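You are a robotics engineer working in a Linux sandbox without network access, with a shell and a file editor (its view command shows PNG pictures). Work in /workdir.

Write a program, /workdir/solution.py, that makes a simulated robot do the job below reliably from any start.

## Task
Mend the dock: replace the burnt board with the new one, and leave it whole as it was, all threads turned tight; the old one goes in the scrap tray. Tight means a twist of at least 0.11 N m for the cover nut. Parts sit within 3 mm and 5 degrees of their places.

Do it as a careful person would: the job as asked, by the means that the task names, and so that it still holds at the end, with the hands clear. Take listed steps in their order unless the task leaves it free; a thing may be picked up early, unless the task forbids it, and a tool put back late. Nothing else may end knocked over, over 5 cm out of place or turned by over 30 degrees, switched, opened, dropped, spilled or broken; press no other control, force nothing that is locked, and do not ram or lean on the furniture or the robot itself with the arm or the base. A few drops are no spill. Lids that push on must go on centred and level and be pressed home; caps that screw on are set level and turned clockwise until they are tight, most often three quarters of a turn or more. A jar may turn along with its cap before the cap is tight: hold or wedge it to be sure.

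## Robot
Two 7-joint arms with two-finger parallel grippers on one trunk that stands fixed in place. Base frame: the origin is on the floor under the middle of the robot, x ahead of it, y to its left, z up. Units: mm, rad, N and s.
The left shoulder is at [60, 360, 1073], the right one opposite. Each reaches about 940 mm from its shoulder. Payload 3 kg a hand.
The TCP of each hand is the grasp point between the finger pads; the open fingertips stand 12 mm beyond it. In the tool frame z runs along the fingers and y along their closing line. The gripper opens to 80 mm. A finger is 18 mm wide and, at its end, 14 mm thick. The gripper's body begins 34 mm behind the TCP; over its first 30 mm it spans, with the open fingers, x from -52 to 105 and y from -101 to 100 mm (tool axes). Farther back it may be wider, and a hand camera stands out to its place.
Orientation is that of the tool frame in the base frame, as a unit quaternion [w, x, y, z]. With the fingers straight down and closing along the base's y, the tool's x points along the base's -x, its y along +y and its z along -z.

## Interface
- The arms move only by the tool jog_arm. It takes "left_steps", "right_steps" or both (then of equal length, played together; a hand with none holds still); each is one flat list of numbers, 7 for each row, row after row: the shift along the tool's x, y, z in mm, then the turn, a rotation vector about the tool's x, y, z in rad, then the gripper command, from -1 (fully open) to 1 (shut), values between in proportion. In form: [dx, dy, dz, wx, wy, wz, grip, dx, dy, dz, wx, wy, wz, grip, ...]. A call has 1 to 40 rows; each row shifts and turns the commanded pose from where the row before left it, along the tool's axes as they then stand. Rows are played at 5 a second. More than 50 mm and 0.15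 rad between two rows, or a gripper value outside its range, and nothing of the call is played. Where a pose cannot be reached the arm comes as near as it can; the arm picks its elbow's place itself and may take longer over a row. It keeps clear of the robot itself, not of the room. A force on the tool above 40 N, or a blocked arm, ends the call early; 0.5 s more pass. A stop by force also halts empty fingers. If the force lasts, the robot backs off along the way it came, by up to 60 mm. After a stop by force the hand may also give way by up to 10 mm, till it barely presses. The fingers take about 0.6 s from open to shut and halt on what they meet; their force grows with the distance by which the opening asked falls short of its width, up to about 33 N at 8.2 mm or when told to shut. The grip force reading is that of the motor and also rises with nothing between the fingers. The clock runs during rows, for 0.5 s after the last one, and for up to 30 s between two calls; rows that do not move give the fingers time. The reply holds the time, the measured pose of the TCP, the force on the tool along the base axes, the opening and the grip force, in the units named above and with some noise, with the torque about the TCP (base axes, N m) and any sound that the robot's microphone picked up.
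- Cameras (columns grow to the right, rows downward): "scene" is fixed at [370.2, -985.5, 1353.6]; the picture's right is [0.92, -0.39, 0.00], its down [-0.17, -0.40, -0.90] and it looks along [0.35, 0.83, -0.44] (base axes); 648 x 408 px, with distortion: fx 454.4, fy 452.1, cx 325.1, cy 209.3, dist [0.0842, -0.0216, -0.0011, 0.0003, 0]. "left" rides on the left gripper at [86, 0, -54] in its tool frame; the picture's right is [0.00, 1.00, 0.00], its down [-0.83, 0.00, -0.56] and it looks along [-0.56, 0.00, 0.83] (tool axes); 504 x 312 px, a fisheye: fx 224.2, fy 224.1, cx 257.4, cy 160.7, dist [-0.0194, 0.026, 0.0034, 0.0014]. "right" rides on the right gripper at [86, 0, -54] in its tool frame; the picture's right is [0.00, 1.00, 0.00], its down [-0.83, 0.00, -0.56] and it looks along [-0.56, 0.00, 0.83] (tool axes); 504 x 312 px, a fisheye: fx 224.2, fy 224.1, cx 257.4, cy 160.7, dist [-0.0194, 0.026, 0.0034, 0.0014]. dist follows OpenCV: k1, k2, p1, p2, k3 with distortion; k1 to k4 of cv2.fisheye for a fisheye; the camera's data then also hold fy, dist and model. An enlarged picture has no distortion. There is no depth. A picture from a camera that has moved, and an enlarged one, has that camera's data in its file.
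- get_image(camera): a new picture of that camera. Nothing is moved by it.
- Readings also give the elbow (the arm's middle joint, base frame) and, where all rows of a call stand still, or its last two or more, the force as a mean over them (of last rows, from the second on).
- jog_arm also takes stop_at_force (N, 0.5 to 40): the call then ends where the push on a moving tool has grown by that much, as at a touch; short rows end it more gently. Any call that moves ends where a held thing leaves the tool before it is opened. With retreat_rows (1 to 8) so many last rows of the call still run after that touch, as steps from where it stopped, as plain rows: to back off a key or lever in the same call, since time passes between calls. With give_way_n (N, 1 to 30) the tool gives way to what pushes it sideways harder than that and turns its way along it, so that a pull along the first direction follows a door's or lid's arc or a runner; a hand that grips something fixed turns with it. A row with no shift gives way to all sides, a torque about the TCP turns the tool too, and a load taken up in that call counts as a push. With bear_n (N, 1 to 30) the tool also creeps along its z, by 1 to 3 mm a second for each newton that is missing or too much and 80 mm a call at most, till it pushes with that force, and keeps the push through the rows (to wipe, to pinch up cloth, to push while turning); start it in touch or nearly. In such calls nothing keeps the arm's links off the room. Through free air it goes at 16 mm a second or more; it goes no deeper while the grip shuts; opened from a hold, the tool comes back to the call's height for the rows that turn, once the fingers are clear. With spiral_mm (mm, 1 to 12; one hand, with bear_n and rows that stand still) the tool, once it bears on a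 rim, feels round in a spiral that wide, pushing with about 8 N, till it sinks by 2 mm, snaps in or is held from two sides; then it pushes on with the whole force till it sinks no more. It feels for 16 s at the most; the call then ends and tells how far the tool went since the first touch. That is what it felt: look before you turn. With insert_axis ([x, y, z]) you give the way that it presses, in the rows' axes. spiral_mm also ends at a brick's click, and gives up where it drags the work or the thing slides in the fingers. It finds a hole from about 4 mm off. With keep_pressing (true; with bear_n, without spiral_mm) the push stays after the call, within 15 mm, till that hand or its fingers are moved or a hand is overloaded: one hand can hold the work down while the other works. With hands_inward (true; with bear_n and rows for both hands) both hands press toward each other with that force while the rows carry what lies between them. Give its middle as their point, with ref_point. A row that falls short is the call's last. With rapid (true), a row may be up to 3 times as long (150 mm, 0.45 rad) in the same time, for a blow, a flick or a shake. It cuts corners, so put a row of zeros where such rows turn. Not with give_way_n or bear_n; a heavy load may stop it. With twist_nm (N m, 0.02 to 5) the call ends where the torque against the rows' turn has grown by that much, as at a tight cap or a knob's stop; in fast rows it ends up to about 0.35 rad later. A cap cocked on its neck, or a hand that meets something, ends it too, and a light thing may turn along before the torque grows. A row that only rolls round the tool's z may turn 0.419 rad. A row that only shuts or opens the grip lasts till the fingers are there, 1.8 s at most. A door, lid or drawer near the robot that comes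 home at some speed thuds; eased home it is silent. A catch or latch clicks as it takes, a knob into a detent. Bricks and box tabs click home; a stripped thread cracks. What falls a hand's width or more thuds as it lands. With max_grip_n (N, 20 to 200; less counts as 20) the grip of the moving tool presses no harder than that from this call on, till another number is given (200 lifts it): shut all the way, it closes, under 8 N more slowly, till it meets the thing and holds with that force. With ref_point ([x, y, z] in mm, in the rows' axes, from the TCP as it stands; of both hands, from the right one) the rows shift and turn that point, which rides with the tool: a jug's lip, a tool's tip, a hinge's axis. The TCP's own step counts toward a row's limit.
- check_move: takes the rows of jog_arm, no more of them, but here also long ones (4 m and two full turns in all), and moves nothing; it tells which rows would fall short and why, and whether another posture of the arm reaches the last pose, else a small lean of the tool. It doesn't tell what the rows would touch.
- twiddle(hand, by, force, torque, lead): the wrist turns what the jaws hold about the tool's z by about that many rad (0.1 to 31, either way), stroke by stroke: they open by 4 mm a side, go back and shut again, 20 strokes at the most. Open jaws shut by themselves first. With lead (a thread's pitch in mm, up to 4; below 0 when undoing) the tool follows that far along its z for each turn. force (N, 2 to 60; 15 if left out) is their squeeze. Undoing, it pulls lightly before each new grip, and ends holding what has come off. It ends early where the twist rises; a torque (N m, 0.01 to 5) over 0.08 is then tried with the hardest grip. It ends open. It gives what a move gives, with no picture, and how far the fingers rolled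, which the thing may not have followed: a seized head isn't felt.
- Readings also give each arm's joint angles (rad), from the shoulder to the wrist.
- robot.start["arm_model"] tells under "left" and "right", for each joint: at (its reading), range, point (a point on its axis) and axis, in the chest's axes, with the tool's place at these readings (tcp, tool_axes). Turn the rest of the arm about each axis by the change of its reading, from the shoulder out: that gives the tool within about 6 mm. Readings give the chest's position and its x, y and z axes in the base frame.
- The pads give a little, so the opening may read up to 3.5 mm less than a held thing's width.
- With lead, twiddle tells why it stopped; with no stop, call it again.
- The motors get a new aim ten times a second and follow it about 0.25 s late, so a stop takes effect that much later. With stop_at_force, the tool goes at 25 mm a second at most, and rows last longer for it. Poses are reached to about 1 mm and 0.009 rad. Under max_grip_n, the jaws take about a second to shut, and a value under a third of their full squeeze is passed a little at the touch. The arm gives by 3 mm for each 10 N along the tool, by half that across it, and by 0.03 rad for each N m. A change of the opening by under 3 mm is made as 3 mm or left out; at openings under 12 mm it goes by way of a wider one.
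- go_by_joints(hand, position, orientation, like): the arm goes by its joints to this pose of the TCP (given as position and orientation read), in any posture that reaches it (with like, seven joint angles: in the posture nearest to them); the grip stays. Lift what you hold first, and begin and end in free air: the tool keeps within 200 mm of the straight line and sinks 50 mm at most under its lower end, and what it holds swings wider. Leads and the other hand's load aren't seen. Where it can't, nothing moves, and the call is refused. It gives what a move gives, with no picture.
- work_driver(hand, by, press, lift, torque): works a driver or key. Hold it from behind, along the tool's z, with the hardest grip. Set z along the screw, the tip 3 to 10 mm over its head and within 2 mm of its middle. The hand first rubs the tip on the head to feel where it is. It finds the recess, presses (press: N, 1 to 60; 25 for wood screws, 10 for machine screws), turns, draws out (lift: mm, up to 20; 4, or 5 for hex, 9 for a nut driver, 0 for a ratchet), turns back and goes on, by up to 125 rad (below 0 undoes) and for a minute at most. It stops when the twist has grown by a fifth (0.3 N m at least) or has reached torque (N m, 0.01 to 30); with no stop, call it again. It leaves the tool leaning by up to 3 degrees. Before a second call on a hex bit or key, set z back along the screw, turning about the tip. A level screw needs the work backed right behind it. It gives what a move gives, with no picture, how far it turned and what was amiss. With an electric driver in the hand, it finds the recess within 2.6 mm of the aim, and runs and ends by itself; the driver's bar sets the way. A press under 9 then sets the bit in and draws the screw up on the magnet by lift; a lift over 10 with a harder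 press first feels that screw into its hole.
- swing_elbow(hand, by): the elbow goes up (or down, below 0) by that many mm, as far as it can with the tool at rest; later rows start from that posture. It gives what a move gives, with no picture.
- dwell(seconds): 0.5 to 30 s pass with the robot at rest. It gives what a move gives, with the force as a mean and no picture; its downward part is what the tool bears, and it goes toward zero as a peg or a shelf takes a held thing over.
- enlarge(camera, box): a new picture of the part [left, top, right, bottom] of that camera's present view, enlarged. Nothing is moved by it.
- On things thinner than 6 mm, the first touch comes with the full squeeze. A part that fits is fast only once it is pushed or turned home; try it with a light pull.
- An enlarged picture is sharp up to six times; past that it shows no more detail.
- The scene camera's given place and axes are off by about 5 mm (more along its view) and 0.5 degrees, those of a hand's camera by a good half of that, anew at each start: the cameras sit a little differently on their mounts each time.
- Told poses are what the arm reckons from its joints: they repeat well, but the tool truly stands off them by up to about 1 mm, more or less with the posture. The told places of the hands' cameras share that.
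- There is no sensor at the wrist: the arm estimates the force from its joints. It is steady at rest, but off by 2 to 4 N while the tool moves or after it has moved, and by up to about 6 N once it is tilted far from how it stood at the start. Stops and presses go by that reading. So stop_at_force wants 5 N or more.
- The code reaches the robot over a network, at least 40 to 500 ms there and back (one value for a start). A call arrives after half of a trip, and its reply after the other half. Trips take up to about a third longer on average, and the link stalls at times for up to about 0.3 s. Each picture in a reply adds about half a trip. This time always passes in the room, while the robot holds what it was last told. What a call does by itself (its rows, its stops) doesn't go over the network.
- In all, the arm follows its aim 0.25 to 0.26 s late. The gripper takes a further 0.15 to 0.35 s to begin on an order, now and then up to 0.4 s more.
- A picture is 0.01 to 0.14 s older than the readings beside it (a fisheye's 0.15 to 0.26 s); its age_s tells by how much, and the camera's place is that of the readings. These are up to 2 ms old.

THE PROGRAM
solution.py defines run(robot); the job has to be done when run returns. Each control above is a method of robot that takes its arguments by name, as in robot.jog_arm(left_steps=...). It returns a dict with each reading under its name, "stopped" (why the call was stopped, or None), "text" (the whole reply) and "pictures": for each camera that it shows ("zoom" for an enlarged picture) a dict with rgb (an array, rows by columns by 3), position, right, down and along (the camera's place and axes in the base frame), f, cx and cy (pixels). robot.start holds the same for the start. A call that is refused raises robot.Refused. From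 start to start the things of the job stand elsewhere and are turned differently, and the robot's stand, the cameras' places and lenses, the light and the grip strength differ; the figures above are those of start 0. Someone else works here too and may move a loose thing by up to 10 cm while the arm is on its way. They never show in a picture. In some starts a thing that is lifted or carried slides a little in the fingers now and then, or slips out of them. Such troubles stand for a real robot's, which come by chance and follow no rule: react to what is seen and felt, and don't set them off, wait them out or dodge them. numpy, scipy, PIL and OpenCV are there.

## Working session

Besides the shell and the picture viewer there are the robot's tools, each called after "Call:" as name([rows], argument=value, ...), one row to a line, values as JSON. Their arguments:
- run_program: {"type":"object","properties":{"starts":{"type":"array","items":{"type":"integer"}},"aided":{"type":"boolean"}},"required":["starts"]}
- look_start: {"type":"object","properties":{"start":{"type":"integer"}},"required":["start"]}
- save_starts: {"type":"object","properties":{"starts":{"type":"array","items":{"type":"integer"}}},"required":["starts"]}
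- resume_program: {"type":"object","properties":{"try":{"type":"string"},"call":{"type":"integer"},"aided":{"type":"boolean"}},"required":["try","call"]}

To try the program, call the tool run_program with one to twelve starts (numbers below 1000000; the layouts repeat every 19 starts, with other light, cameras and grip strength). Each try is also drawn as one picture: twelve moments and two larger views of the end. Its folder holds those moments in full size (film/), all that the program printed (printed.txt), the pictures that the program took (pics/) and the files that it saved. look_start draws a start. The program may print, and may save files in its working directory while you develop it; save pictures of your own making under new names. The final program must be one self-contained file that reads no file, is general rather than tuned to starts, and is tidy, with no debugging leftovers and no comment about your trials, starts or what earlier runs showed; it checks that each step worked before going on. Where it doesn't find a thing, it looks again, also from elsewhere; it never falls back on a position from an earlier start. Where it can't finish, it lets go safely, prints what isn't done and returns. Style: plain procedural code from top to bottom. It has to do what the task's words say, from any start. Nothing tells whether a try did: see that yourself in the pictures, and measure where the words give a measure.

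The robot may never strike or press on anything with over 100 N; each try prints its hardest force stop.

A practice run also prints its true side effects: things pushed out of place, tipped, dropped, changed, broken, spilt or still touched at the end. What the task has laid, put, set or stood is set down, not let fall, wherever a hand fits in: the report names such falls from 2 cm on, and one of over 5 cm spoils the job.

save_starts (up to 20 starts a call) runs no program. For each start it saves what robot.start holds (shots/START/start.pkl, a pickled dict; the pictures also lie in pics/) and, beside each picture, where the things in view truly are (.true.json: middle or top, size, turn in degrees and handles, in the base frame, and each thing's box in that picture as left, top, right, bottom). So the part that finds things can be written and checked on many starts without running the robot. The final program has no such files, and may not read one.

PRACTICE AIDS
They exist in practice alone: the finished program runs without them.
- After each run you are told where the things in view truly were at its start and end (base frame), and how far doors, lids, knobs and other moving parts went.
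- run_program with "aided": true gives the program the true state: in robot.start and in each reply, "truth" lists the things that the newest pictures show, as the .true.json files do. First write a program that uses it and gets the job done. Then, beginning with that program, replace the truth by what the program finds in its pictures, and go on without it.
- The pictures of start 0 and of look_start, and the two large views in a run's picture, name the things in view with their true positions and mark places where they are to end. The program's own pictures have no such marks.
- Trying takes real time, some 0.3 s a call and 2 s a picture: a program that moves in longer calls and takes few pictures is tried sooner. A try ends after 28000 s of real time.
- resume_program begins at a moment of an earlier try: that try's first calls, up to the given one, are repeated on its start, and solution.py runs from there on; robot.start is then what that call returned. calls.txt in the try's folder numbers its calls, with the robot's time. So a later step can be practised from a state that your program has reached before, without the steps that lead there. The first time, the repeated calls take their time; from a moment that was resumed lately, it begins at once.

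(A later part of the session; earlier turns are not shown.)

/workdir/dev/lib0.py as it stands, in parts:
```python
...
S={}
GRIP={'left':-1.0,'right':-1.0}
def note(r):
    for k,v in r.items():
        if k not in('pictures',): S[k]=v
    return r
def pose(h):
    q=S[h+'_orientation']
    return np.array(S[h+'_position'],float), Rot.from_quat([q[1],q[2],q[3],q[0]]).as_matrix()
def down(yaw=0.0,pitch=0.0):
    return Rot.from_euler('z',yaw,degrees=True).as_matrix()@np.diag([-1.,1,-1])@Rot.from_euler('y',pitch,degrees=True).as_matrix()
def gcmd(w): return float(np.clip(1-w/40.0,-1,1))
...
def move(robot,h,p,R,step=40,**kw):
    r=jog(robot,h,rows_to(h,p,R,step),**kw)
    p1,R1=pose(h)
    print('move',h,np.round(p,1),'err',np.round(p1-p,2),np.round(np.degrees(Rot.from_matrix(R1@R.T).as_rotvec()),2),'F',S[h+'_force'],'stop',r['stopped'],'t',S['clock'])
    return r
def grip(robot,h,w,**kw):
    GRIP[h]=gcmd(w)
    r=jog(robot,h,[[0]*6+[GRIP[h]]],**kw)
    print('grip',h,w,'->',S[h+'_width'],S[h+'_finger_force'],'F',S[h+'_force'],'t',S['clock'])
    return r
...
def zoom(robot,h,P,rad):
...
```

```bash
cd /workdir; cut -c1-900 runs/003_start1/printed.txt; cat runs/003_start1/calls.txt | cut -c1-200; ls runs/003_start1/pics; cat > dev/mont.py <<'E'
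import sys,cv2,numpy as np,glob
def mont(fs,out,cols=3,W=None):
    ims=[cv2.imread(f) for f in fs]
    h=max(i.shape[0] for i in ims);w=max(i.shape[1] for i in ims)
    rows=(len(ims)+cols-1)//cols
    M=np.zeros((rows*h,cols*w,3),np.uint8)
    for k,(i,f) in enumerate(zip(ims,fs)):
        y,x=k//cols*h,k%cols*w
        M[y:y+i.shape[0],x:x+i.shape[1]]=i
        cv2.putText(M,f.split('/')[-1][:-4],(x+3,y+14),0,0.45,(0,255,255),1)
    if W: M=cv2.resize(M,(W,int(M.shape[0]*W/M.shape[1])),interpolation=cv2.INTER_AREA)
    cv2.imwrite(out,M)
if __name__=='__main__':
    mont(sys.argv[3:],sys.argv[1],int(sys.argv[2]))
E
python3 dev/mont.py pics/z.png 3 $(ls runs/003_start1/pics/*.png | grep -v 000_)
```

```text
dict_keys(['stopped', 'text', 'clock', 'left_position', 'left_orientation', 'left_force', 'left_torque', 'left_width', 'left_finger_force', 'left_joint angles', 'left_elbow', 'right_position', 'right_orientation', 'right_force', 'right_torque', 'right_width', 'right_finger_force', 'right_joint angles', 'right_elbow', 'chest position', 'chest axes', 'truth', 'pictures', 'arm_model'])
[{'name': 'dock housing', 'centre': [653.0, 141.0, 881.0], 'size': [140.0, 100.0, 47.0], 'yaw': -95.0, 'tilt': 0, 'foot_top_z': [858.0, 905.0]}, {'name': 'new board', 'centre': [640.0, 360.0, 866.0], 'size': [60.0, 42.0, 16.0], 'yaw': -21.0, 'tilt': 0, 'foot_top_z': [858.0, 874.0]}, {'name': 'dock cover', 'centre': [653.0, 141.0, 904.0], 'size': [140.0, 100.0, 22.0], 'yaw': -95.0, 'tilt': 0, 'foot_top_z': [893.0, 915.0]}, {'name': 'cover nut', 'centre': [658.0, 197.0, 902.0], 'size': [18.0, 18.0, 11.0], 'yaw': -95.0, 'tilt': 0, 'foot_top_z': [897.0, 908.0]}, {'name': 'cover nut', 'centre': [648.0, 85.0, 902.0], 'size': [18.0, 18.0, 11.0], 'yaw': -95.0, 'tilt': 0, 'foot_top_z': [897.0, 908.0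]}, {'name': 'scrap tray', 'top': [611.0, -26.0, 862.0], 'size': [104.0, 90.0], 'yaw': -152.0}, {'name': 'foam pad', 'centre': [633.0, 287.0, 862.0], 'size': [80.0, 30.0, 8.0], 'yaw': -90.0, 'tilt': 0,
move left [ 653.  141. 1000.] err [0.  0.4 1.5] [0. 0. 0.] F [0.7, -1.6, 1.0] stop None t 3.1
1.4208571910858154 dict_keys(['stopped', 'text', 'clock', 'left_position', 'left_orientation', 'left_force', 'left_torque', 'left_width', 'left_finger_force', 'left_joint angles', 'left_elbow', 'right_position', 'right_orientation', 'right_force', 'right_torque', 'right_width', 'right_finger_force', 'right_joint angles', 'right_elbow', "left joints allow a turn about the tool's z of", 'chest position', 'chest axes', 'truth', 'pictures']) dict_keys([]) clock: 3.1
left_position: [653.0, 141.4, 1001.5]
left_orientation: [0.0, 0.0, 1.0, 0.0]
left_force: [0.7, -1.6, 1.0]
left_torque: [0.11, -0.17, -0.14]
left_width: 79.9
left_finger_force: 0.1
left_joint angles: [0.187, 0.321, 0.183, 1.827, -0.068, 0.998, 0.398]
left_elbow: [231.1, 312.0, 1347.1]
right_position: [626.0, -124.9, 1180.2]
right_orientation: [0.0, 0.0, 1.0, 0.0]
right_force: [0.1, 1.1, -0.1]
right_torque: [-0.12, 0.06, -0.04]
right_width: 79.9
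right_finger_force: 0.0
right_joint angles: [0.318, 0.162, 0.084, 1.58, -0.014, 1.4, 0.403]
right_elbow: [184.1, -311.9, 1371.9]
left joints allow a turn about the tool's z of: [4.538, -1.745]
chest position: [-0.0, 0.1, 1073.1]
chest axes: [[1.0, 0.0, 0.0], [0.0, 1.0, 0.0], [0.0, 0.0, 1.0]]
0.8045225143432617 taken dict_keys(['stopped', 'text', 'taken', 'truth', 'pictures'])
zoom [136, 64, 378, 216] 1.73 times; it has an f, cx and cy of its own {'position': array([ 567.1,  141.9, 1055.9]), 'right': array([7.0e-04, 1.0e+00, 1.2e-03]), 'down': array([ 0.8275, -0.0013,  0.5615]), 'along': array([ 5.615e-01,  5.000e-04, -8.275e-01]), 'f': 388.5, 'cx': 252.8, 'cy': 297.9, 'age_s': 0.165, 'rgb': (504, 504, 3)}
move left [ 713.  141. 1000.] err [-8.6  0.9 -1.9] [-0.03 -3.4  -0.11] F [-1.1, 0.8, 0.0] stop None t 6.0
zoom [142, 69, 370, 212] 1.88 times; it has an f, cx and cy of its own {'position': array([ 658.5,  142.4, 1088.8]), 'right': array([2.1e-03, 1.0e+00, 5.0e-04]), 'down': array([ 0.9981, -0.0022,  0.0616]), 'along': array([ 6.160e-02,  3.000e-04, -9.981e-01]), 'f': 421.2, 'cx': 255.6, 'cy': 299.1, 'age_s': 0.157, 'rgb': (504, 504, 3)}
move left [640. 360. 960.] err [-0.4 -0.8  0.8] [ 0.11 -0.23  0.11] F [-0.5, 0.3, 0.2] stop None t 8.6
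zoom [196, 105, 321, 183] 3.83 times; it has an f, cx and cy of its own {'position': array([ 553.7,  359.3, 1015.2]), 'right': array([-3.0e-04,  1.0e+00,  2.2e-03]), 'down': array([ 0.8258, -0.0009,  0.5639]), 'along': array([ 0.5639,  0.002 , -0.8258]), 'f': 859.5, 'cx': 247.3, 'cy': 320.2, 'age_s': 0.17, 'rgb': (504, 504, 3)}
move left [680. 360. 940.] err [ 0.2 -0.3 -0.7] [-0.14  0.3  -0.08] F [-1.2, 1.4, 0.7] stop None t 10.4
zoom [183, 114, 333, 209] 3.17 times; it has an f, cx and cy of its own {'position': array([ 639.9,  360.4, 1033.1]), 'right': array([ 2.4e-03,  1.0e+00, -2.0e-04]), 'down': array([ 1.    , -0.0024, -0.003 ]), 'along': array([-3.e-03, -2.e-04, -1.e+00]), 'f': 711.6, 'cx': 249.6, 'cy': 249.0, 'age_s': 0.176, 'rgb': (504, 504, 3)}
move left [680. 360. 940.] err [0.2 0.3 0.7] [-0.04 -0.16  0.41] F [-0.1, -0.3, 0.8] stop None t 13.0
zoom [238, 88, 383, 179] 3.01 times; it has an f, cx and cy of its own {'position': array([637.6, 285.7, 995.2]), 'right': array([-0.8682,  0.4962, -0.0011]), 'down': array([0.4098, 0.7181, 0.5625]), 'along': array([ 0.2799,  0.488 , -0.8267]), 'f': 674.5, 'cx': 60.7, 'cy': 349.1, 'age_s': 0.176, 'rgb': (504, 504, 3)}
move left [680. 360. 940.] err [ 0.6 -0.7 -0.2] [ 0.31  0.08 -0.41] F [-0.9, -1.3, -1.7] stop None t 16.8
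zoom [131, 88, 276, 179] 3.00 times; it has an f, cx and cy of its own {'position': array([638.2, 434.4, 995. ]), 'right': array([0.8697, 0.4934, 0.0015]), 'down': array([ 0.409 , -0.7225,  0.5574]), 'along': array([ 0.2762, -0.4841, -0.8302]), 'f': 673.0, 'cx': 445.7, 'cy': 349.1, 'age_s': 0.17, 'rgb': (504, 504, 3)}
move left [680. 360. 940.] err [-0.7  0.4  0.4] [-0.29 -0.28  0.3 ] F [0.2, 0.0, 0.5] stop None t 19.1
zoom [162, 14, 353, 133] 2.07 times; it has an f, cx and cy of its own {'position': array([579.9, 360.2, 961.6]), 'right': array([-0.0029,  1.    , -0.004 ]), 'down': array([0.5826, 0.005 , 0.8128]), 'along': array([ 8.128e-01,  1.000e-04, -5.826e-01]), 'f': 465.1, 'cx': 251.6, 'cy': 474.3, 'age_s': 0.16, 'rgb': (504, 504, 3)}
{'stopped': None, 'text': 'left hand would fall short: row 1 (row 1: the arm is stretched; short by 41.0 mm and 0.0 rad; no clear posture reaches the last pose from here)', 'left hand would fall short': 'row 1 (row 1: the arm is stretched; short by 41.0 mm and 0.0 rad; no clear posture reaches the last pose from here)', 'truth': [{'name': 'dock housing', 'centre': [653.0, 141.0, 881.0], 'size': [140.0, 100.0, 47.0], 'yaw': -95.0, 'tilt': 0, 'foot_top_z': [858.0, 905.0]}, {'name': 'new board', 'centre': [640.0, 360.0, 866.0], 'size': [60.0, 42.0, 16.0], 'yaw': -21.0, 'tilt': 0, 'foot_top_z': [858.0, 874.0]}, {'name': 'dock cover', 'centre': [653.0, 141.0, 904.0], 'size': [140.0, 100.0, 22.0], 'yaw': -95.0, 'tilt': 0, 'foot_top_z': [893.0, 915.0]}, {'name': 'cover nut', 'centre': [658.0, 197.0, 902.0], 'size': [18.0, 18.0, 11.0], 'yaw': -95.0, 'tilt': 0, 'foot_top_z': [897.0, 908.0]}, {'na
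1 3.1 s jog_arm
2 3.2 s get_image
3 3.3 s enlarge
4 6.0 s jog_arm
5 6.0 s get_image
6 6.1 s enlarge
7 8.6 s jog_arm
8 8.7 s enlarge
9 10.4 s jog_arm
10 10.5 s get_image
11 10.6 s enlarge
12 13.0 s jog_arm
13 13.0 s enlarge
14 16.8 s jog_arm
15 16.9 s enlarge
16 19.1 s jog_arm
17 19.1 s enlarge
18 19.2 s check_move
000_left.json
000_left.png
000_right.json
000_right.png
000_scene.json
000_scene.png
002_left.json
002_left.png
003_zoom.json
003_zoom.png
006_left.json
006_left.png
007_zoom.json
007_zoom.png
009_zoom.json
009_zoom.png
011_left.json
011_left.png
012_zoom.json
012_zoom.png
015_zoom.json
015_zoom.png
017_zoom.json
017_zoom.png
020_zoom.json
020_zoom.png
```

View /workdir/pics/z.png

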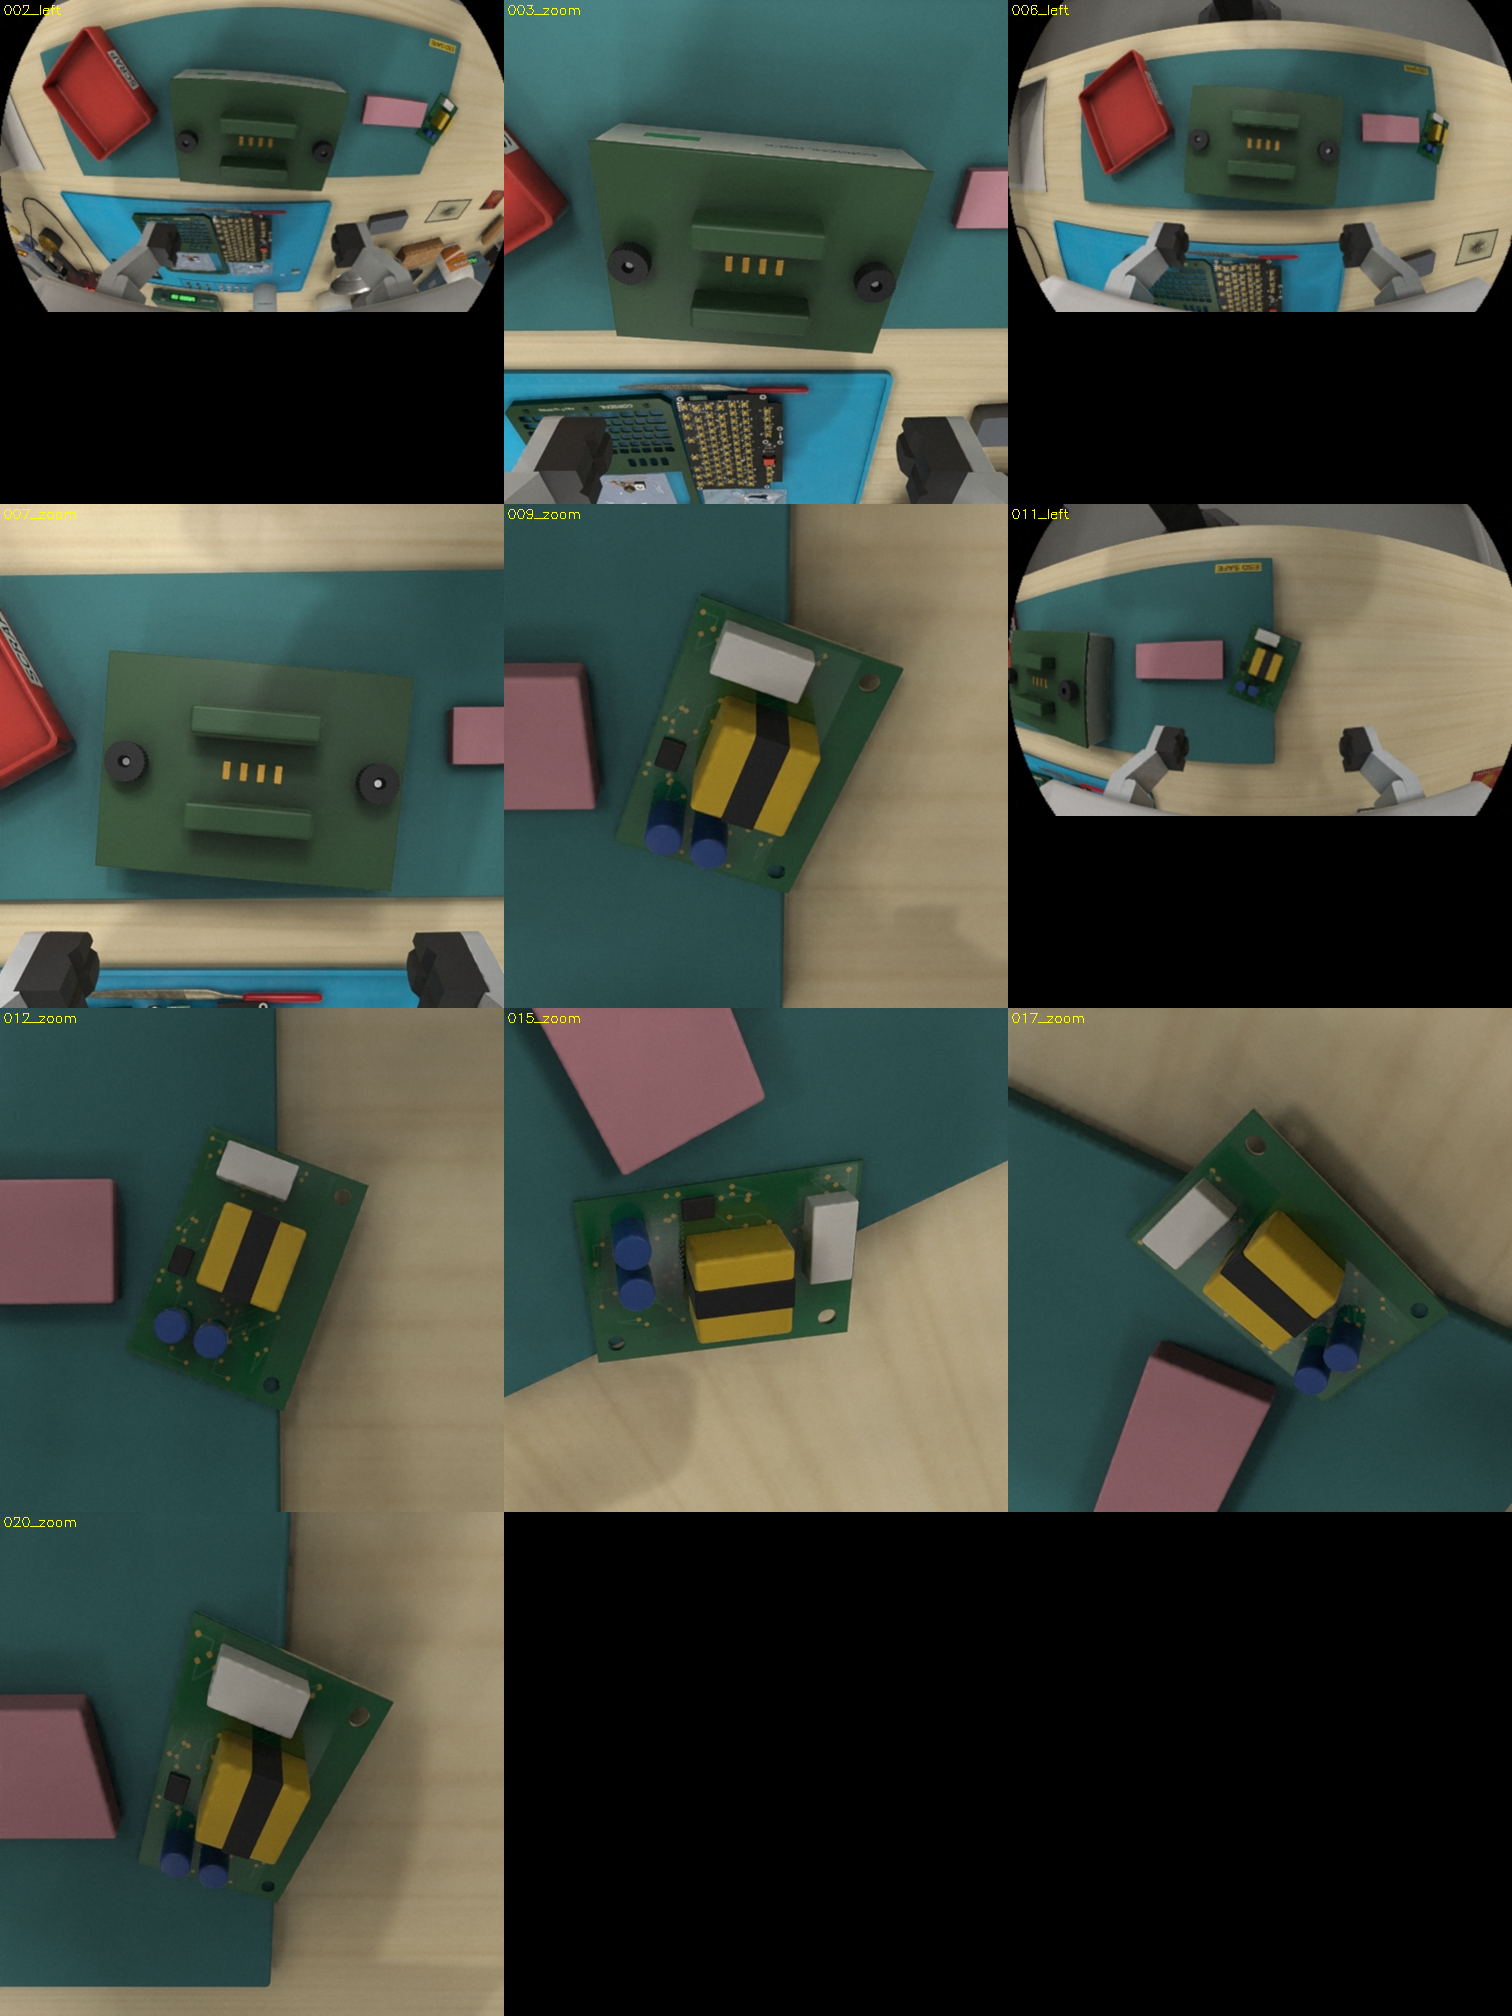

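```bash
cd /workdir; sed -i "s/    print('zoom',b,r\['text'\].*/    print('zoom',b,z['f'])/" dev/lib0.py; cat >> dev/lib0.py <<'E'
def short(r):
    return {k:v for k,v in r.items() if k not in('truth','text','pictures','chest position','chest axes') and not k.endswith('elbow') and not k.startswith('right_')}
def tr(*names):
    for t in S['truth']:
        if any(n in t['name'] for n in names): print('   T',t)
E
cat > dev/e2.py <<'E'
def run(robot):
    note(robot.start)
    h='left'
    n=np.array([658.0,197.0,902]); d=np.array([653,141,900.])
    move(robot,h,[n[0],n[1],960],down(-5))
    zoom(robot,h,n,20)
    grip(robot,h,30)
    move(robot,h,[n[0],n[1],925],down(-5))
    zoom(robot,h,n,20)
    move(robot,h,[n[0],n[1],910.5],down(-5),stop_at_force=8)
    zoom(robot,h,n,20)
    for i in range(8):
        r=note(robot.twiddle(hand=h,by=-3.14,force=30,lead=-1.0))
        print(short(r))
        zoom(robot,h,n,20)
        note(robot.get_image(camera='scene'));tr('nut','housing')
        if S['left_width']<20: break
E
cat dev/lib0.py dev/e2.py > solution.py
```

```text
(no output)
```

Call:
run_program(starts=[1], aided=true)

```text
start 1: the program ran to its end; ended at 186 s after 31 calls; force stops 0; side effects: none; picture: runs/004_start1/film.png
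truly, at the start (base frame, mm): dock housing middle [653.0, 141.0, 881.0], turned -95.0 degrees; new board middle [640.0, 360.0, 866.0], turned -21.0 degrees; dock cover middle [653.0, 141.0, 904.0], turned -95.0 degrees; cover nut middle [658.0, 197.0, 902.0], turned -95.0 degrees; cover nut middle [648.0, 85.0, 902.0], turned -95.0 degrees; scrap tray top [611.0, -26.0, 862.0], turned -152.0 degrees; foam pad middle [633.0, 287.0, 862.0], turned -90.0 degrees; scrap tray middle [611.0, -26.0, 870.0], turned -152.0 degrees; dock leaflet middle [629.0, -429.0, 983.0], turned -89.0 degrees; repair mat middle [634.0, 127.0, 854.0], turned -90.0 degrees; front panel middle [880.0, 17.0, 856.0], turned -86.0 degrees; needle file middle [781.0, 109.0, 855.0], turned -90.0 degrees
truly, at the end (base frame, mm): dock housing middle [653.0, 142.0, 881.0], turned -95.0 degrees; new board middle [640.0, 360.0, 866.0], turned -21.0 degrees; dock cover middle [653.0, 142.0, 904.0], turned -95.0 degrees; cover nut middle [658.0, 197.0, 906.0], turned -101.0 degrees; cover nut middle [648.0, 86.0, 902.0], turned -95.0 degrees; scrap tray top [611.0, -26.0, 862.0], turned -152.0 degrees; repair mat middle [634.0, 127.0, 854.0], turned -90.0 degrees; foam pad middle [633.0, 287.0, 862.0], turned -90.0 degrees; needle file middle [781.0, 109.0, 855.0], turned -90.0 degrees; escape key switch middle [793.0, 132.0, 861.0], slid to -0.0 (shut 0.0, open 0.0); rewind key switch middle [800.0, 149.0, 861.0], slid to -0.0 (shut 0.0, open 0.0); menu key switch middle [803.0, 133.0, 861.0], slid to -0.0 (shut 0.0, open 0.0); up key switch middle [810.0, 150.0, 861.0], slid to -0.0 (shut 0.0, open 0.0); quieter key switch middle [813.0, 133.0, 861.0], slid to -0.0 (shut 0.0, open 0.0);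 down key switch middle [819.0, 150.0, 861.0], slid to -0.0 (shut 0.0, open 0.0); two key switch middle [812.0, 124.0, 861.0], slid to -0.0 (shut 0.0, open 0.0)
truly, parts that move: rewind key switch slides from 0 (shut) to 0 (open) mm: -0 at the start, -0 to -0 on the way, -0 at the end; menu key switch slides from 0 (shut) to 0 (open) mm: -0 at the start, -0 to -0 on the way, -0 at the end; escape key switch slides from 0 (shut) to 0 (open) mm: -0 at the start, -0 to -0 on the way, -0 at the end; up key switch slides from 0 (shut) to 0 (open) mm: -0 at the start, -0 to -0 on the way, -0 at the end; one key switch slides from 0 (shut) to 0 (open) mm: -0 at the start, -0 to -0 on the way, -0 at the end; quieter key switch slides from 0 (shut) to 0 (open) mm: -0 at the start, -0 to -0 on the way, -0 at the end; down key switch slides from 0 (shut) to 0 (open) mm: -0 at the start, -0 to -0 on the way, -0 at the end; two key switch slides from 0 (shut) to 0 (open) mm: -0 at the start, -0 to -0 on the way, -0 at the end
.7], 'left_orientation': [0.003, 0.041, 0.999, -0.002], 'left_force': [-0.6, -0.8, 0.9], 'left_mean force': [-0.63, -0.85, 0.94], 'left_torque': [0.1, -0.18, -0.13], 'left_width': 28.2, 'left_finger_force': 0.0, 'left_joint angles': [0.41, 0.405, -0.154, 1.953, 0.089, 0.782, 0.126], 'fingers rolled': -3.142, 'strokes': 3}
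zoom [191, 193, 324, 276] 744.2
   T {'name': 'dock housing', 'centre': [653.0, 141.0, 881.0], 'size': [140.0, 100.0, 47.0], 'yaw': -95.0, 'tilt': 0, 'foot_top_z': [858.0, 905.0]}
   T {'name': 'cover nut', 'centre': [657.0, 197.0, 905.0], 'size': [18.0, 18.0, 11.0], 'yaw': -99.0, 'tilt': 0, 'foot_top_z': [899.0, 910.0]}
   T {'name': 'cover nut', 'centre': [648.0, 86.0, 902.0], 'size': [18.0, 18.0, 11.0], 'yaw': -95.0, 'tilt': 0, 'foot_top_z': [897.0, 908.0]}
{'stopped': None, 'clock': 163.5, 'left_position': [657.2, 197.1, 913.5], 'left_orientation': [0.004, 0.039, 0.999, 0.001], 'left_force': [-0.9, 0.5, 0.0], 'left_mean force': [-0.93, 0.51, -0.03], 'left_torque': [0.01, -0.34, -0.22], 'left_width': 28.2, 'left_finger_force': 0.1, 'left_joint angles': [0.41, 0.403, -0.15, 1.953, 0.08, 0.782, 0.136], 'fingers rolled': -3.142, 'strokes': 3}
zoom [191, 192, 323, 275] 751.8
   T {'name': 'dock housing', 'centre': [653.0, 142.0, 881.0], 'size': [140.0, 100.0, 47.0], 'yaw': -95.0, 'tilt': 0, 'foot_top_z': [858.0, 905.0]}
   T {'name': 'cover nut', 'centre': [658.0, 197.0, 905.0], 'size': [18.0, 18.0, 11.0], 'yaw': 80.0, 'tilt': 0, 'foot_top_z': [900.0, 911.0]}
   T {'name': 'cover nut', 'centre': [648.0, 86.0, 902.0], 'size': [18.0, 18.0, 11.0], 'yaw': -95.0, 'tilt': 0, 'foot_top_z': [897.0, 908.0]}
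{'stopped': None, 'clock': 186.0, 'left_position': [657.0, 197.2, 913.9], 'left_orientation': [0.005, 0.037, 0.999, -0.001], 'left_force': [0.4, 0.0, 0.2], 'left_mean force': [0.37, -0.12, 0.24], 'left_torque': [0.08, -0.22, 0.11], 'left_width': 28.2, 'left_finger_force': 0.1, 'left_joint angles': [0.429, 0.403, -0.173, 1.957, 0.094, 0.778, 0.129], 'fingers rolled': -3.142, 'strokes': 3}
zoom [191, 192, 323, 274] 753.0
   T {'name': 'dock housing', 'centre': [653.0, 142.0, 881.0], 'size': [140.0, 100.0, 47.0], 'yaw': -95.0, 'tilt': 0, 'foot_top_z': [858.0, 905.0]}
   T {'name': 'cover nut', 'centre': [658.0, 197.0, 906.0], 'size': [18.0, 18.0, 11.0], 'yaw': -101.0, 'tilt': 0, 'foot_top_z': [900.0, 911.0]}
   T {'name': 'cover nut', 'centre': [648.0, 86.0, 902.0], 'size': [18.0, 18.0, 11.0], 'yaw': -95.0, 'tilt': 0, 'foot_top_z': [897.0, 908.0]}
```

```bash
cd /workdir; cut -c1-600 runs/004_start1/printed.txt | grep -v housing;  python3 dev/mont.py pics/z.png 3 $(ls runs/004_start1/pics/*zoom.png | head -9)
```

```text
move left [658. 197. 960.] err [ 0.  -0.4 -0.2] [ 0.    0.11 -0.04] F [-0.5, 0.1, 1.6] stop None t 2.2
zoom [207, 142, 309, 206] 1070.8
grip left 30 -> 29.9 0.1 F [0.1, -0.5, -0.2] t 3.6
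move left [658. 197. 925.] err [0.4 0.7 0.3] [ 0.    0.   -0.04] F [0.7, 0.2, -1.1] stop None t 4.5
zoom [194, 175, 318, 253] 832.3
move left [658.  197.  910.5] err [-0.4  0.1  0. ] [ 0.    0.   -0.04] F [0.3, -2.0, 1.4] stop None t 5.8
zoom [190, 196, 325, 280] 727.3
{'stopped': None, 'clock': 28.5, 'left_position': [658.0, 196.8, 910.6], 'left_orientation': [0.0, 0.044, 0.999, -0.001], 'left_force': [-0.4, 0.3, 1.1], 'left_mean force': [-0.33, 0.2, 1.08], 'left_torque': [-0.19, -0.22, -0.06], 'left_width': 28.2, 'left_finger_force': 0.0, 'left_joint angles': [0.353, 0.412, -0.093, 1.943, 0.054, 0.789, 0.141], 'fingers rolled': -3.142, 'strokes': 3}
zoom [190, 195, 325, 280] 727.3
   T {'name': 'cover nut', 'centre': [658.0, 197.0, 903.0], 'size': [18.0, 18.0, 11.0], 'yaw': 84.0, 'tilt': 0, 'foot_top_z': [897.0, 908.0]}
   T {'name': 'cover nut', 'centre': [648.0, 86.0, 902.0], 'size': [18.0, 18.0, 11.0], 'yaw': -95.0, 'tilt': 0, 'foot_top_z': [897.0, 908.0]}
{'stopped': None, 'clock': 51.0, 'left_position': [657.9, 196.9, 910.8], 'left_orientation': [0.001, 0.043, 0.999, -0.002], 'left_force': [0.0, -0.1, 1.0], 'left_mean force': [0.03, -0.13, 1.09], 'left_torque': [0.0, -0.16, -0.01], 'left_width': 28.2, 'left_finger_force': 0.0, 'left_joint angles': [0.391, 0.412, -0.133, 1.946, 0.079, 0.787, 0.129], 'fingers rolled': -3.142, 'strokes': 3}
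zoom [190, 195, 325, 279] 728.4
   T {'name': 'cover nut', 'centre': [658.0, 197.0, 903.0], 'size': [18.0, 18.0, 11.0], 'yaw': -96.0, 'tilt': 0, 'foot_top_z': [898.0, 909.0]}
   T {'name': 'cover nut', 'centre': [648.0, 86.0, 902.0], 'size': [18.0, 18.0, 11.0], 'yaw': -95.0, 'tilt': 0, 'foot_top_z': [897.0, 908.0]}
{'stopped': None, 'clock': 73.3, 'left_position': [657.4, 196.9, 911.4], 'left_orientation': [0.002, 0.043, 0.999, -0.001], 'left_force': [0.9, 0.0, -0.9], 'left_mean force': [0.95, 0.02, -0.95], 'left_torque': [-0.14, -0.04, -0.11], 'left_width': 28.2, 'left_finger_force': 0.1, 'left_joint angles': [0.379, 0.408, -0.119, 1.95, 0.068, 0.784, 0.136], 'fingers rolled': -3.142, 'strokes': 3}
zoom [191, 195, 325, 279] 733.9
   T {'name': 'cover nut', 'centre': [658.0, 197.0, 904.0], 'size': [18.0, 18.0, 11.0], 'yaw': 83.0, 'tilt': 0, 'foot_top_z': [898.0, 909.0]}
   T {'name': 'cover nut', 'centre': [648.0, 86.0, 902.0], 'size': [18.0, 18.0, 11.0], 'yaw': -95.0, 'tilt': 0, 'foot_top_z': [897.0, 908.0]}
{'stopped': None, 'clock': 95.9, 'left_position': [657.4, 197.0, 911.6], 'left_orientation': [0.001, 0.044, 0.999, 0.0], 'left_force': [0.2, -1.1, 0.7], 'left_mean force': [0.27, -1.14, 0.8], 'left_torque': [0.05, -0.12, 0.05], 'left_width': 28.2, 'left_finger_force': 0.1, 'left_joint angles': [0.4, 0.41, -0.141, 1.948, 0.08, 0.787, 0.126], 'fingers rolled': -3.142, 'strokes': 3}
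zoom [191, 195, 324, 278] 741.7
   T {'name': 'cover nut', 'centre': [657.0, 197.0, 904.0], 'size': [18.0, 18.0, 11.0], 'yaw': -98.0, 'tilt': 0, 'foot_top_z': [899.0, 910.0]}
   T {'name': 'cover nut', 'centre': [648.0, 86.0, 902.0], 'size': [18.0, 18.0, 11.0], 'yaw': -95.0, 'tilt': 0, 'foot_top_z': [897.0, 908.0]}
{'stopped': None, 'clock': 118.4, 'left_position': [656.9, 197.1, 912.2], 'left_orientation': [0.002, 0.044, 0.999, -0.002], 'left_force': [0.4, -1.8, 0.9], 'left_mean force': [0.52, -1.82, 0.92], 'left_torque': [0.17, -0.12, -0.06], 'left_width': 28.2, 'left_finger_force': 0.0, 'left_joint angles': [0.358, 0.403, -0.096, 1.953, 0.056, 0.782, 0.141], 'fingers rolled': -3.142, 'strokes': 3}
zoom [191, 195, 324, 278] 741.7
   T {'name': 'cover nut', 'centre': [657.0, 197.0, 904.0], 'size': [18.0, 18.0, 11.0], 'yaw': 82.0, 'tilt': 0, 'foot_top_z': [899.0, 910.0]}
   T {'name': 'cover nut', 'centre': [648.0, 86.0, 902.0], 'size': [18.0, 18.0, 11.0], 'yaw': -95.0, 'tilt': 0, 'foot_top_z': [897.0, 908.0]}
{'stopped': None, 'clock': 141.0, 'left_position': [657.4, 197.1, 912.7], 'left_orientation': [0.003, 0.041, 0.999, -0.002], 'left_force': [-0.6, -0.8, 0.9], 'left_mean force': [-0.63, -0.85, 0.94], 'left_torque': [0.1, -0.18, -0.13], 'left_width': 28.2, 'left_finger_force': 0.0, 'left_joint angles': [0.41, 0.405, -0.154, 1.953, 0.089, 0.782, 0.126], 'fingers rolled': -3.142, 'strokes': 3}
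zoom [191, 193, 324, 276] 744.2
   T {'name': 'cover nut', 'centre': [657.0, 197.0, 905.0], 'size': [18.0, 18.0, 11.0], 'yaw': -99.0, 'tilt': 0, 'foot_top_z': [899.0, 910.0]}
   T {'name': 'cover nut', 'centre': [648.0, 86.0, 902.0], 'size': [18.0, 18.0, 11.0], 'yaw': -95.0, 'tilt': 0, 'foot_top_z': [897.0, 908.0]}
{'stopped': None, 'clock': 163.5, 'left_position': [657.2, 197.1, 913.5], 'left_orientation': [0.004, 0.039, 0.999, 0.001], 'left_force': [-0.9, 0.5, 0.0], 'left_mean force': [-0.93, 0.51, -0.03], 'left_torque': [0.01, -0.34, -0.22], 'left_width': 28.2, 'left_finger_force': 0.1, 'left_joint angles': [0.41, 0.403, -0.15, 1.953, 0.08, 0.782, 0.136], 'fingers rolled': -3.142, 'strokes': 3}
zoom [191, 192, 323, 275] 751.8
   T {'name': 'cover nut', 'centre': [658.0, 197.0, 905.0], 'size': [18.0, 18.0, 11.0], 'yaw': 80.0, 'tilt': 0, 'foot_top_z': [900.0, 911.0]}
   T {'name': 'cover nut', 'centre': [648.0, 86.0, 902.0], 'size': [18.0, 18.0, 11.0], 'yaw': -95.0, 'tilt': 0, 'foot_top_z': [897.0, 908.0]}
{'stopped': None, 'clock': 186.0, 'left_position': [657.0, 197.2, 913.9], 'left_orientation': [0.005, 0.037, 0.999, -0.001], 'left_force': [0.4, 0.0, 0.2], 'left_mean force': [0.37, -0.12, 0.24], 'left_torque': [0.08, -0.22, 0.11], 'left_width': 28.2, 'left_finger_force': 0.1, 'left_joint angles': [0.429, 0.403, -0.173, 1.957, 0.094, 0.778, 0.129], 'fingers rolled': -3.142, 'strokes': 3}
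zoom [191, 192, 323, 274] 753.0
   T {'name': 'cover nut', 'centre': [658.0, 197.0, 906.0], 'size': [18.0, 18.0, 11.0], 'yaw': -101.0, 'tilt': 0, 'foot_top_z': [900.0, 911.0]}
   T {'name': 'cover nut', 'centre': [648.0, 86.0, 902.0], 'size': [18.0, 18.0, 11.0], 'yaw': -95.0, 'tilt': 0, 'foot_top_z': [897.0, 908.0]}
```

View /workdir/pics/z.png

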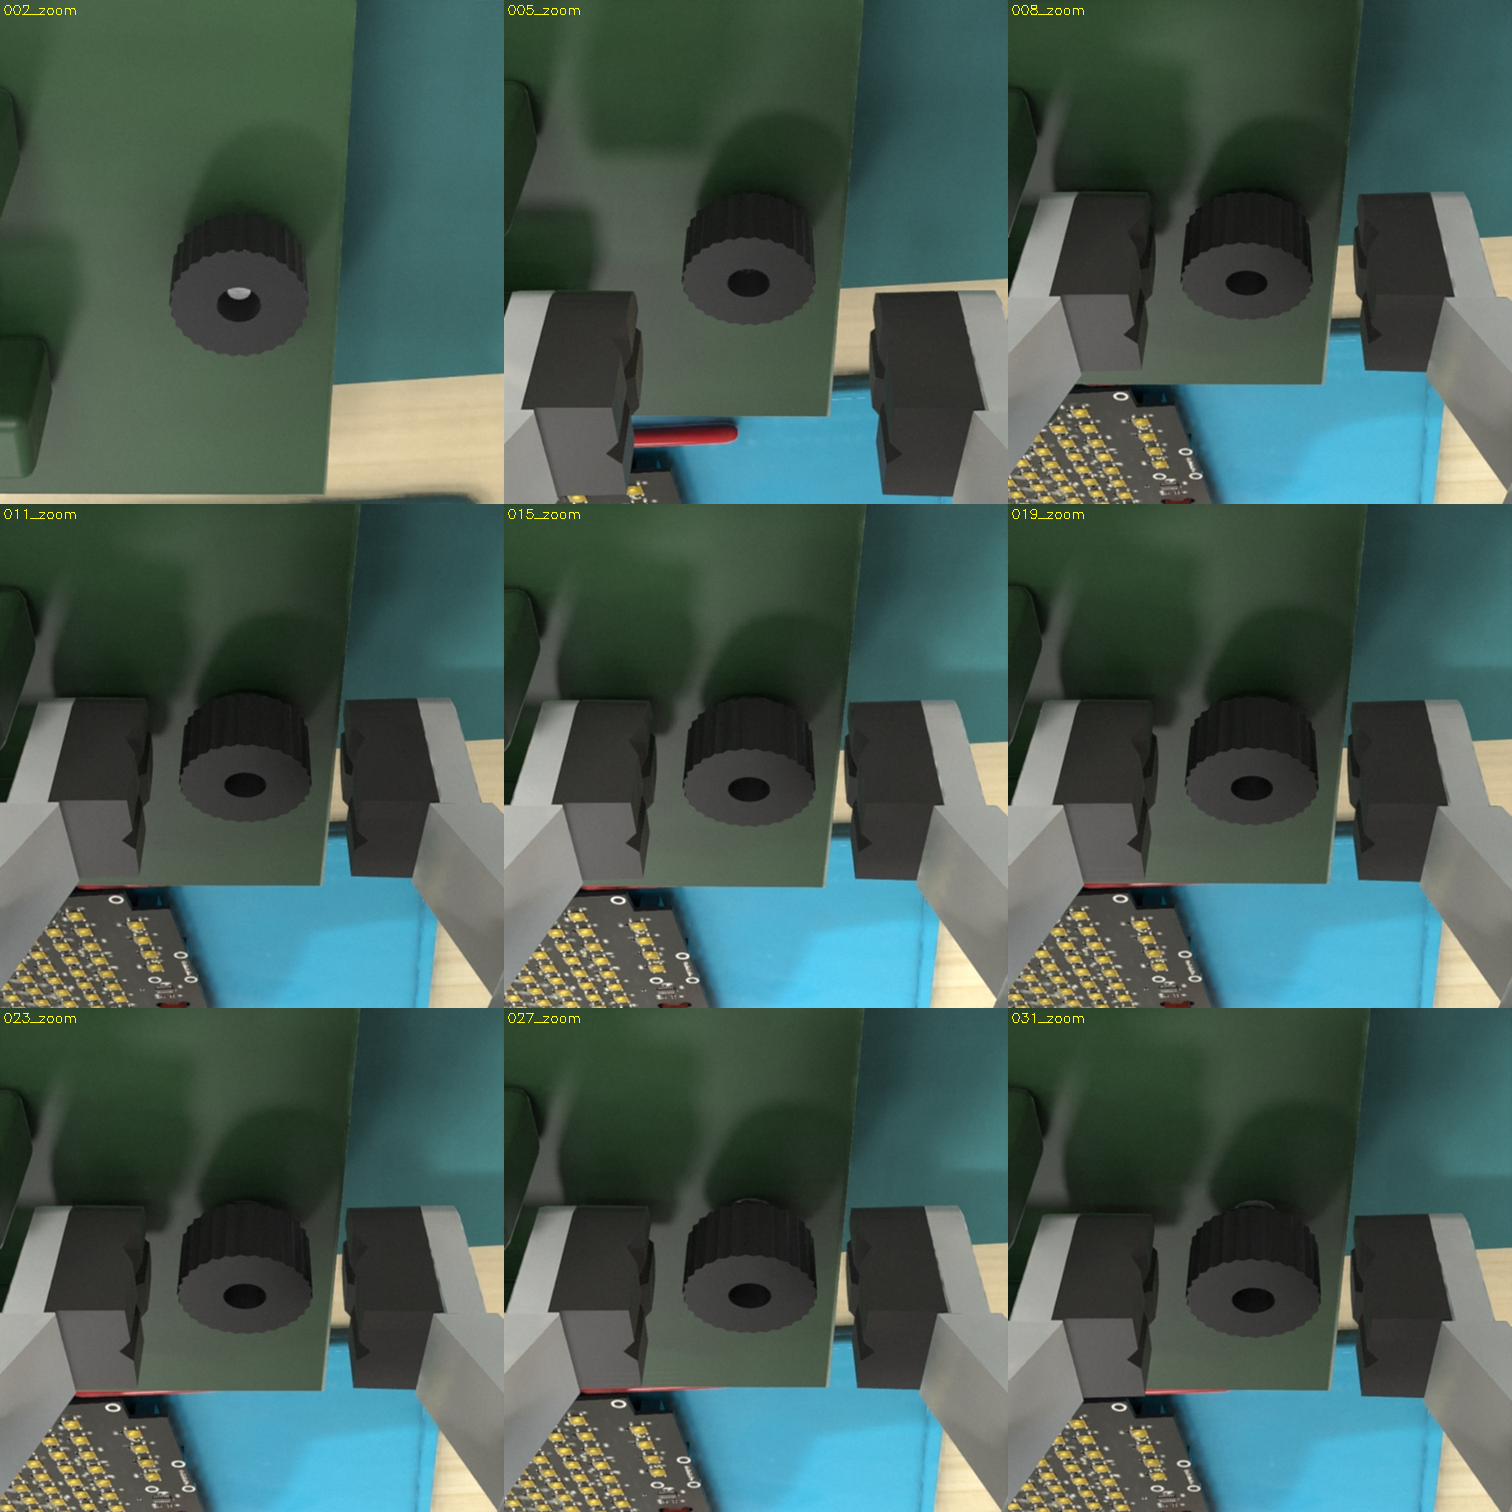

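```bash
cd /workdir; cat > dev/e3.py <<'E'
def run(robot):
    note(robot.start)
    robot.start['pictures']['left']=dict(f=224.2,fy=224.1,cx=257.4,cy=160.7,dist=[-0.0194,0.026,0.0034,0.0014],model='fisheye')
    h='left'
    GRIP[h]=gcmd(28)
    n=np.array([658.0,197.0,902]); d=np.array([653,141,900.])
    for i in range(3):
        t=time.time()
        r=note(robot.twiddle(hand=h,by=-20,force=30,lead=-0.8))
        print(short(r), time.time()-t)
        note(robot.get_image(camera='scene'));tr('nut','housing')
        if S['left_width']<20: break
    zoom(robot,h,n,20)
    GRIP[h]=1.0
    p,R=pose(h)
    move(robot,h,p+[0,0,20],R)
    zoom(robot,h,p+[0,0,10],25)
    print(S['left_width'],S['left_finger_force'])
    note(robot.get_image(camera='scene'));tr('nut','housing')
E
cat dev/lib0.py dev/e3.py > solution.py
```

```text
(no output)
```

Call:
resume_program(try="004_start1", call=31, aided=true)

```text
start 1: the program ran to its end; ended at 248 s after 6 calls; force stops 0; side effects: dock nut0 is still touched; picture: runs/005_start1/film.png
truly, at the start (base frame, mm): dock housing middle [653.0, 141.0, 881.0], turned -95.0 degrees; new board middle [640.0, 360.0, 866.0], turned -21.0 degrees; dock cover middle [653.0, 141.0, 904.0], turned -95.0 degrees; cover nut middle [658.0, 197.0, 902.0], turned -95.0 degrees; cover nut middle [648.0, 85.0, 902.0], turned -95.0 degrees; scrap tray top [611.0, -26.0, 862.0], turned -152.0 degrees; foam pad middle [633.0, 287.0, 862.0], turned -90.0 degrees; scrap tray middle [611.0, -26.0, 870.0], turned -152.0 degrees; dock leaflet middle [629.0, -429.0, 983.0], turned -89.0 degrees; repair mat middle [634.0, 127.0, 854.0], turned -90.0 degrees; front panel middle [880.0, 17.0, 856.0], turned -86.0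 degrees; needle file middle [781.0, 109.0, 855.0], turned -90.0 degrees
truly, at the end (base frame, mm): dock housing middle [653.0, 142.0, 881.0], turned -95.0 degrees; new board middle [640.0, 360.0, 866.0], turned -21.0 degrees; dock cover middle [653.0, 142.0, 904.0], turned -95.0 degrees; cover nut middle [657.0, 198.0, 932.0], turned 4.0 degrees; cover nut middle [648.0, 86.0, 902.0], turned -95.0 degrees; scrap tray top [611.0, -26.0, 862.0], turned -152.0 degrees; repair mat middle [634.0, 128.0, 854.0], turned -90.0 degrees; foam pad middle [633.0, 288.0, 862.0], turned -90.0 degrees; needle file middle [781.0, 109.0, 855.0], turned -90.0 degrees; keyboard circuit board middle [846.0, 123.0, 857.0], turned -88.0 degrees; printed spacer block middle [820.0, 350.0, 857.0], turned -85.0 degrees; scrap tray middle [611.0, -26.0, 870.0], turned -152.0 degrees; front panel middle [880.0, 17.0, 856.0], turned -86.0 degrees; sealed parts bag middle [941.0, 129.0, 859.0], turned -92.0 degrees; antistatic zip bag middle [919.0, 17.0, 857.0], turned -86.0 degrees; soldering mat middle [916.0, 17.0, 853.0], turned -90.0 degrees
{'stopped': 'it has come off its thread and is still held', 'clock': 247.3, 'left_position': [657.2, 197.2, 920.5], 'left_orientation': [0.0, 0.85, -0.527, 0.004], 'left_force': [0.4, -0.7, 0.3], 'left_torque': [0.07, -0.07, -0.03], 'left_width': 16.3, 'left_finger_force': 21.7, 'left_joint angles': [0.815, 0.461, -0.588, 1.941, 0.342, 0.833, 2.073], 'fingers rolled': -14.661, 'strokes': 6} 78.15160179138184
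   T {'name': 'dock housing', 'centre': [653.0, 142.0, 881.0], 'size': [140.0, 100.0, 47.0], 'yaw': -95.0, 'tilt': 0, 'foot_top_z': [858.0, 905.0]}
   T {'name': 'cover nut', 'centre': [657.0, 198.0, 912.0], 'size': [18.0, 18.0, 11.0], 'yaw': 4.0, 'tilt': 1, 'foot_top_z': [906.0, 917.0]}
   T {'name': 'cover nut', 'centre': [648.0, 86.0, 902.0], 'size': [18.0, 18.0, 11.0], 'yaw': -95.0, 'tilt': 0, 'foot_top_z': [897.0, 908.0]}
zoom [192, 181, 320, 261] 794.5
move left [657.2 197.2 940.5] err [0.1 0.2 1. ] [0. 0. 0.] F [-0.9, -2.0, 0.0] stop None t 248.3
zoom [175, 181, 341, 285] 574.3
16.3 22.5
   T {'name': 'dock housing', 'centre': [653.0, 142.0, 881.0], 'size': [140.0, 100.0, 47.0], 'yaw': -95.0, 'tilt': 0, 'foot_top_z': [858.0, 905.0]}
   T {'name': 'cover nut', 'centre': [657.0, 198.0, 933.0], 'size': [18.0, 18.0, 11.0], 'yaw': 4.0, 'tilt': 1, 'foot_top_z': [927.0, 938.0]}
   T {'name': 'cover nut', 'centre': [648.0, 86.0, 902.0], 'size': [18.0, 18.0, 11.0], 'yaw': -95.0, 'tilt': 0, 'foot_top_z': [897.0, 908.0]}
```

```bash
cd /workdir; cat > dev/e4.py <<'E'
def run(robot):
    note(robot.start)
    robot.start['pictures']['left']=dict(f=224.2,fy=224.1,cx=257.4,cy=160.7,dist=[-0.0194,0.026,0.0034,0.0014],model='fisheye')
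    h='left'
    GRIP[h]=1.0
    move(robot,h,[657,197,945],down(-60))
    move(robot,h,[657,197,945],down(-5))
    zoom(robot,h,[657,197,905],20)
    move(robot,h,[570,260,945],down(-5))
    move(robot,h,[570,260,885],down(-5))
    move(robot,h,[570,260,865],down(-5),step=2,stop_at_force=6)
    grip(robot,h,30)
    move(robot,h,[570,260,945],down(-5))
    n=np.array([648.0,86.0,902])
    move(robot,h,[n[0],n[1],945],down(-5))
    move(robot,h,[n[0],n[1],910.5],down(-5),stop_at_force=8)
    for i in range(3):
        t=time.time()
        r=note(robot.twiddle(hand=h,by=-31,force=30,lead=-0.8))
        print(short(r), time.time()-t)
        note(robot.get_image(camera='scene'));tr('nut','housing')
        if S['left_width']<20: break
    GRIP[h]=1.0
    p,R=pose(h)
    move(robot,h,p+[0,0,25],R)
    move(robot,h,[570,220,945],down(-5))
    move(robot,h,[570,220,885],down(-5))
    move(robot,h,[570,220,865],down(-5),step=2,stop_at_force=6)
    grip(robot,h,30)
    move(robot,h,[570,220,960],down(-5))
    grip(robot,h,80)
    move(robot,h,[653,142,980],down(-5))
    zoom(robot,h,[653,142,900],50)
    zoom(robot,h,[658,197,900],15)
    note(robot.get_image(camera='left'));tr('nut','dock')
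E
cat dev/lib0.py dev/e4.py > solution.py
```

```text
(no output)
```

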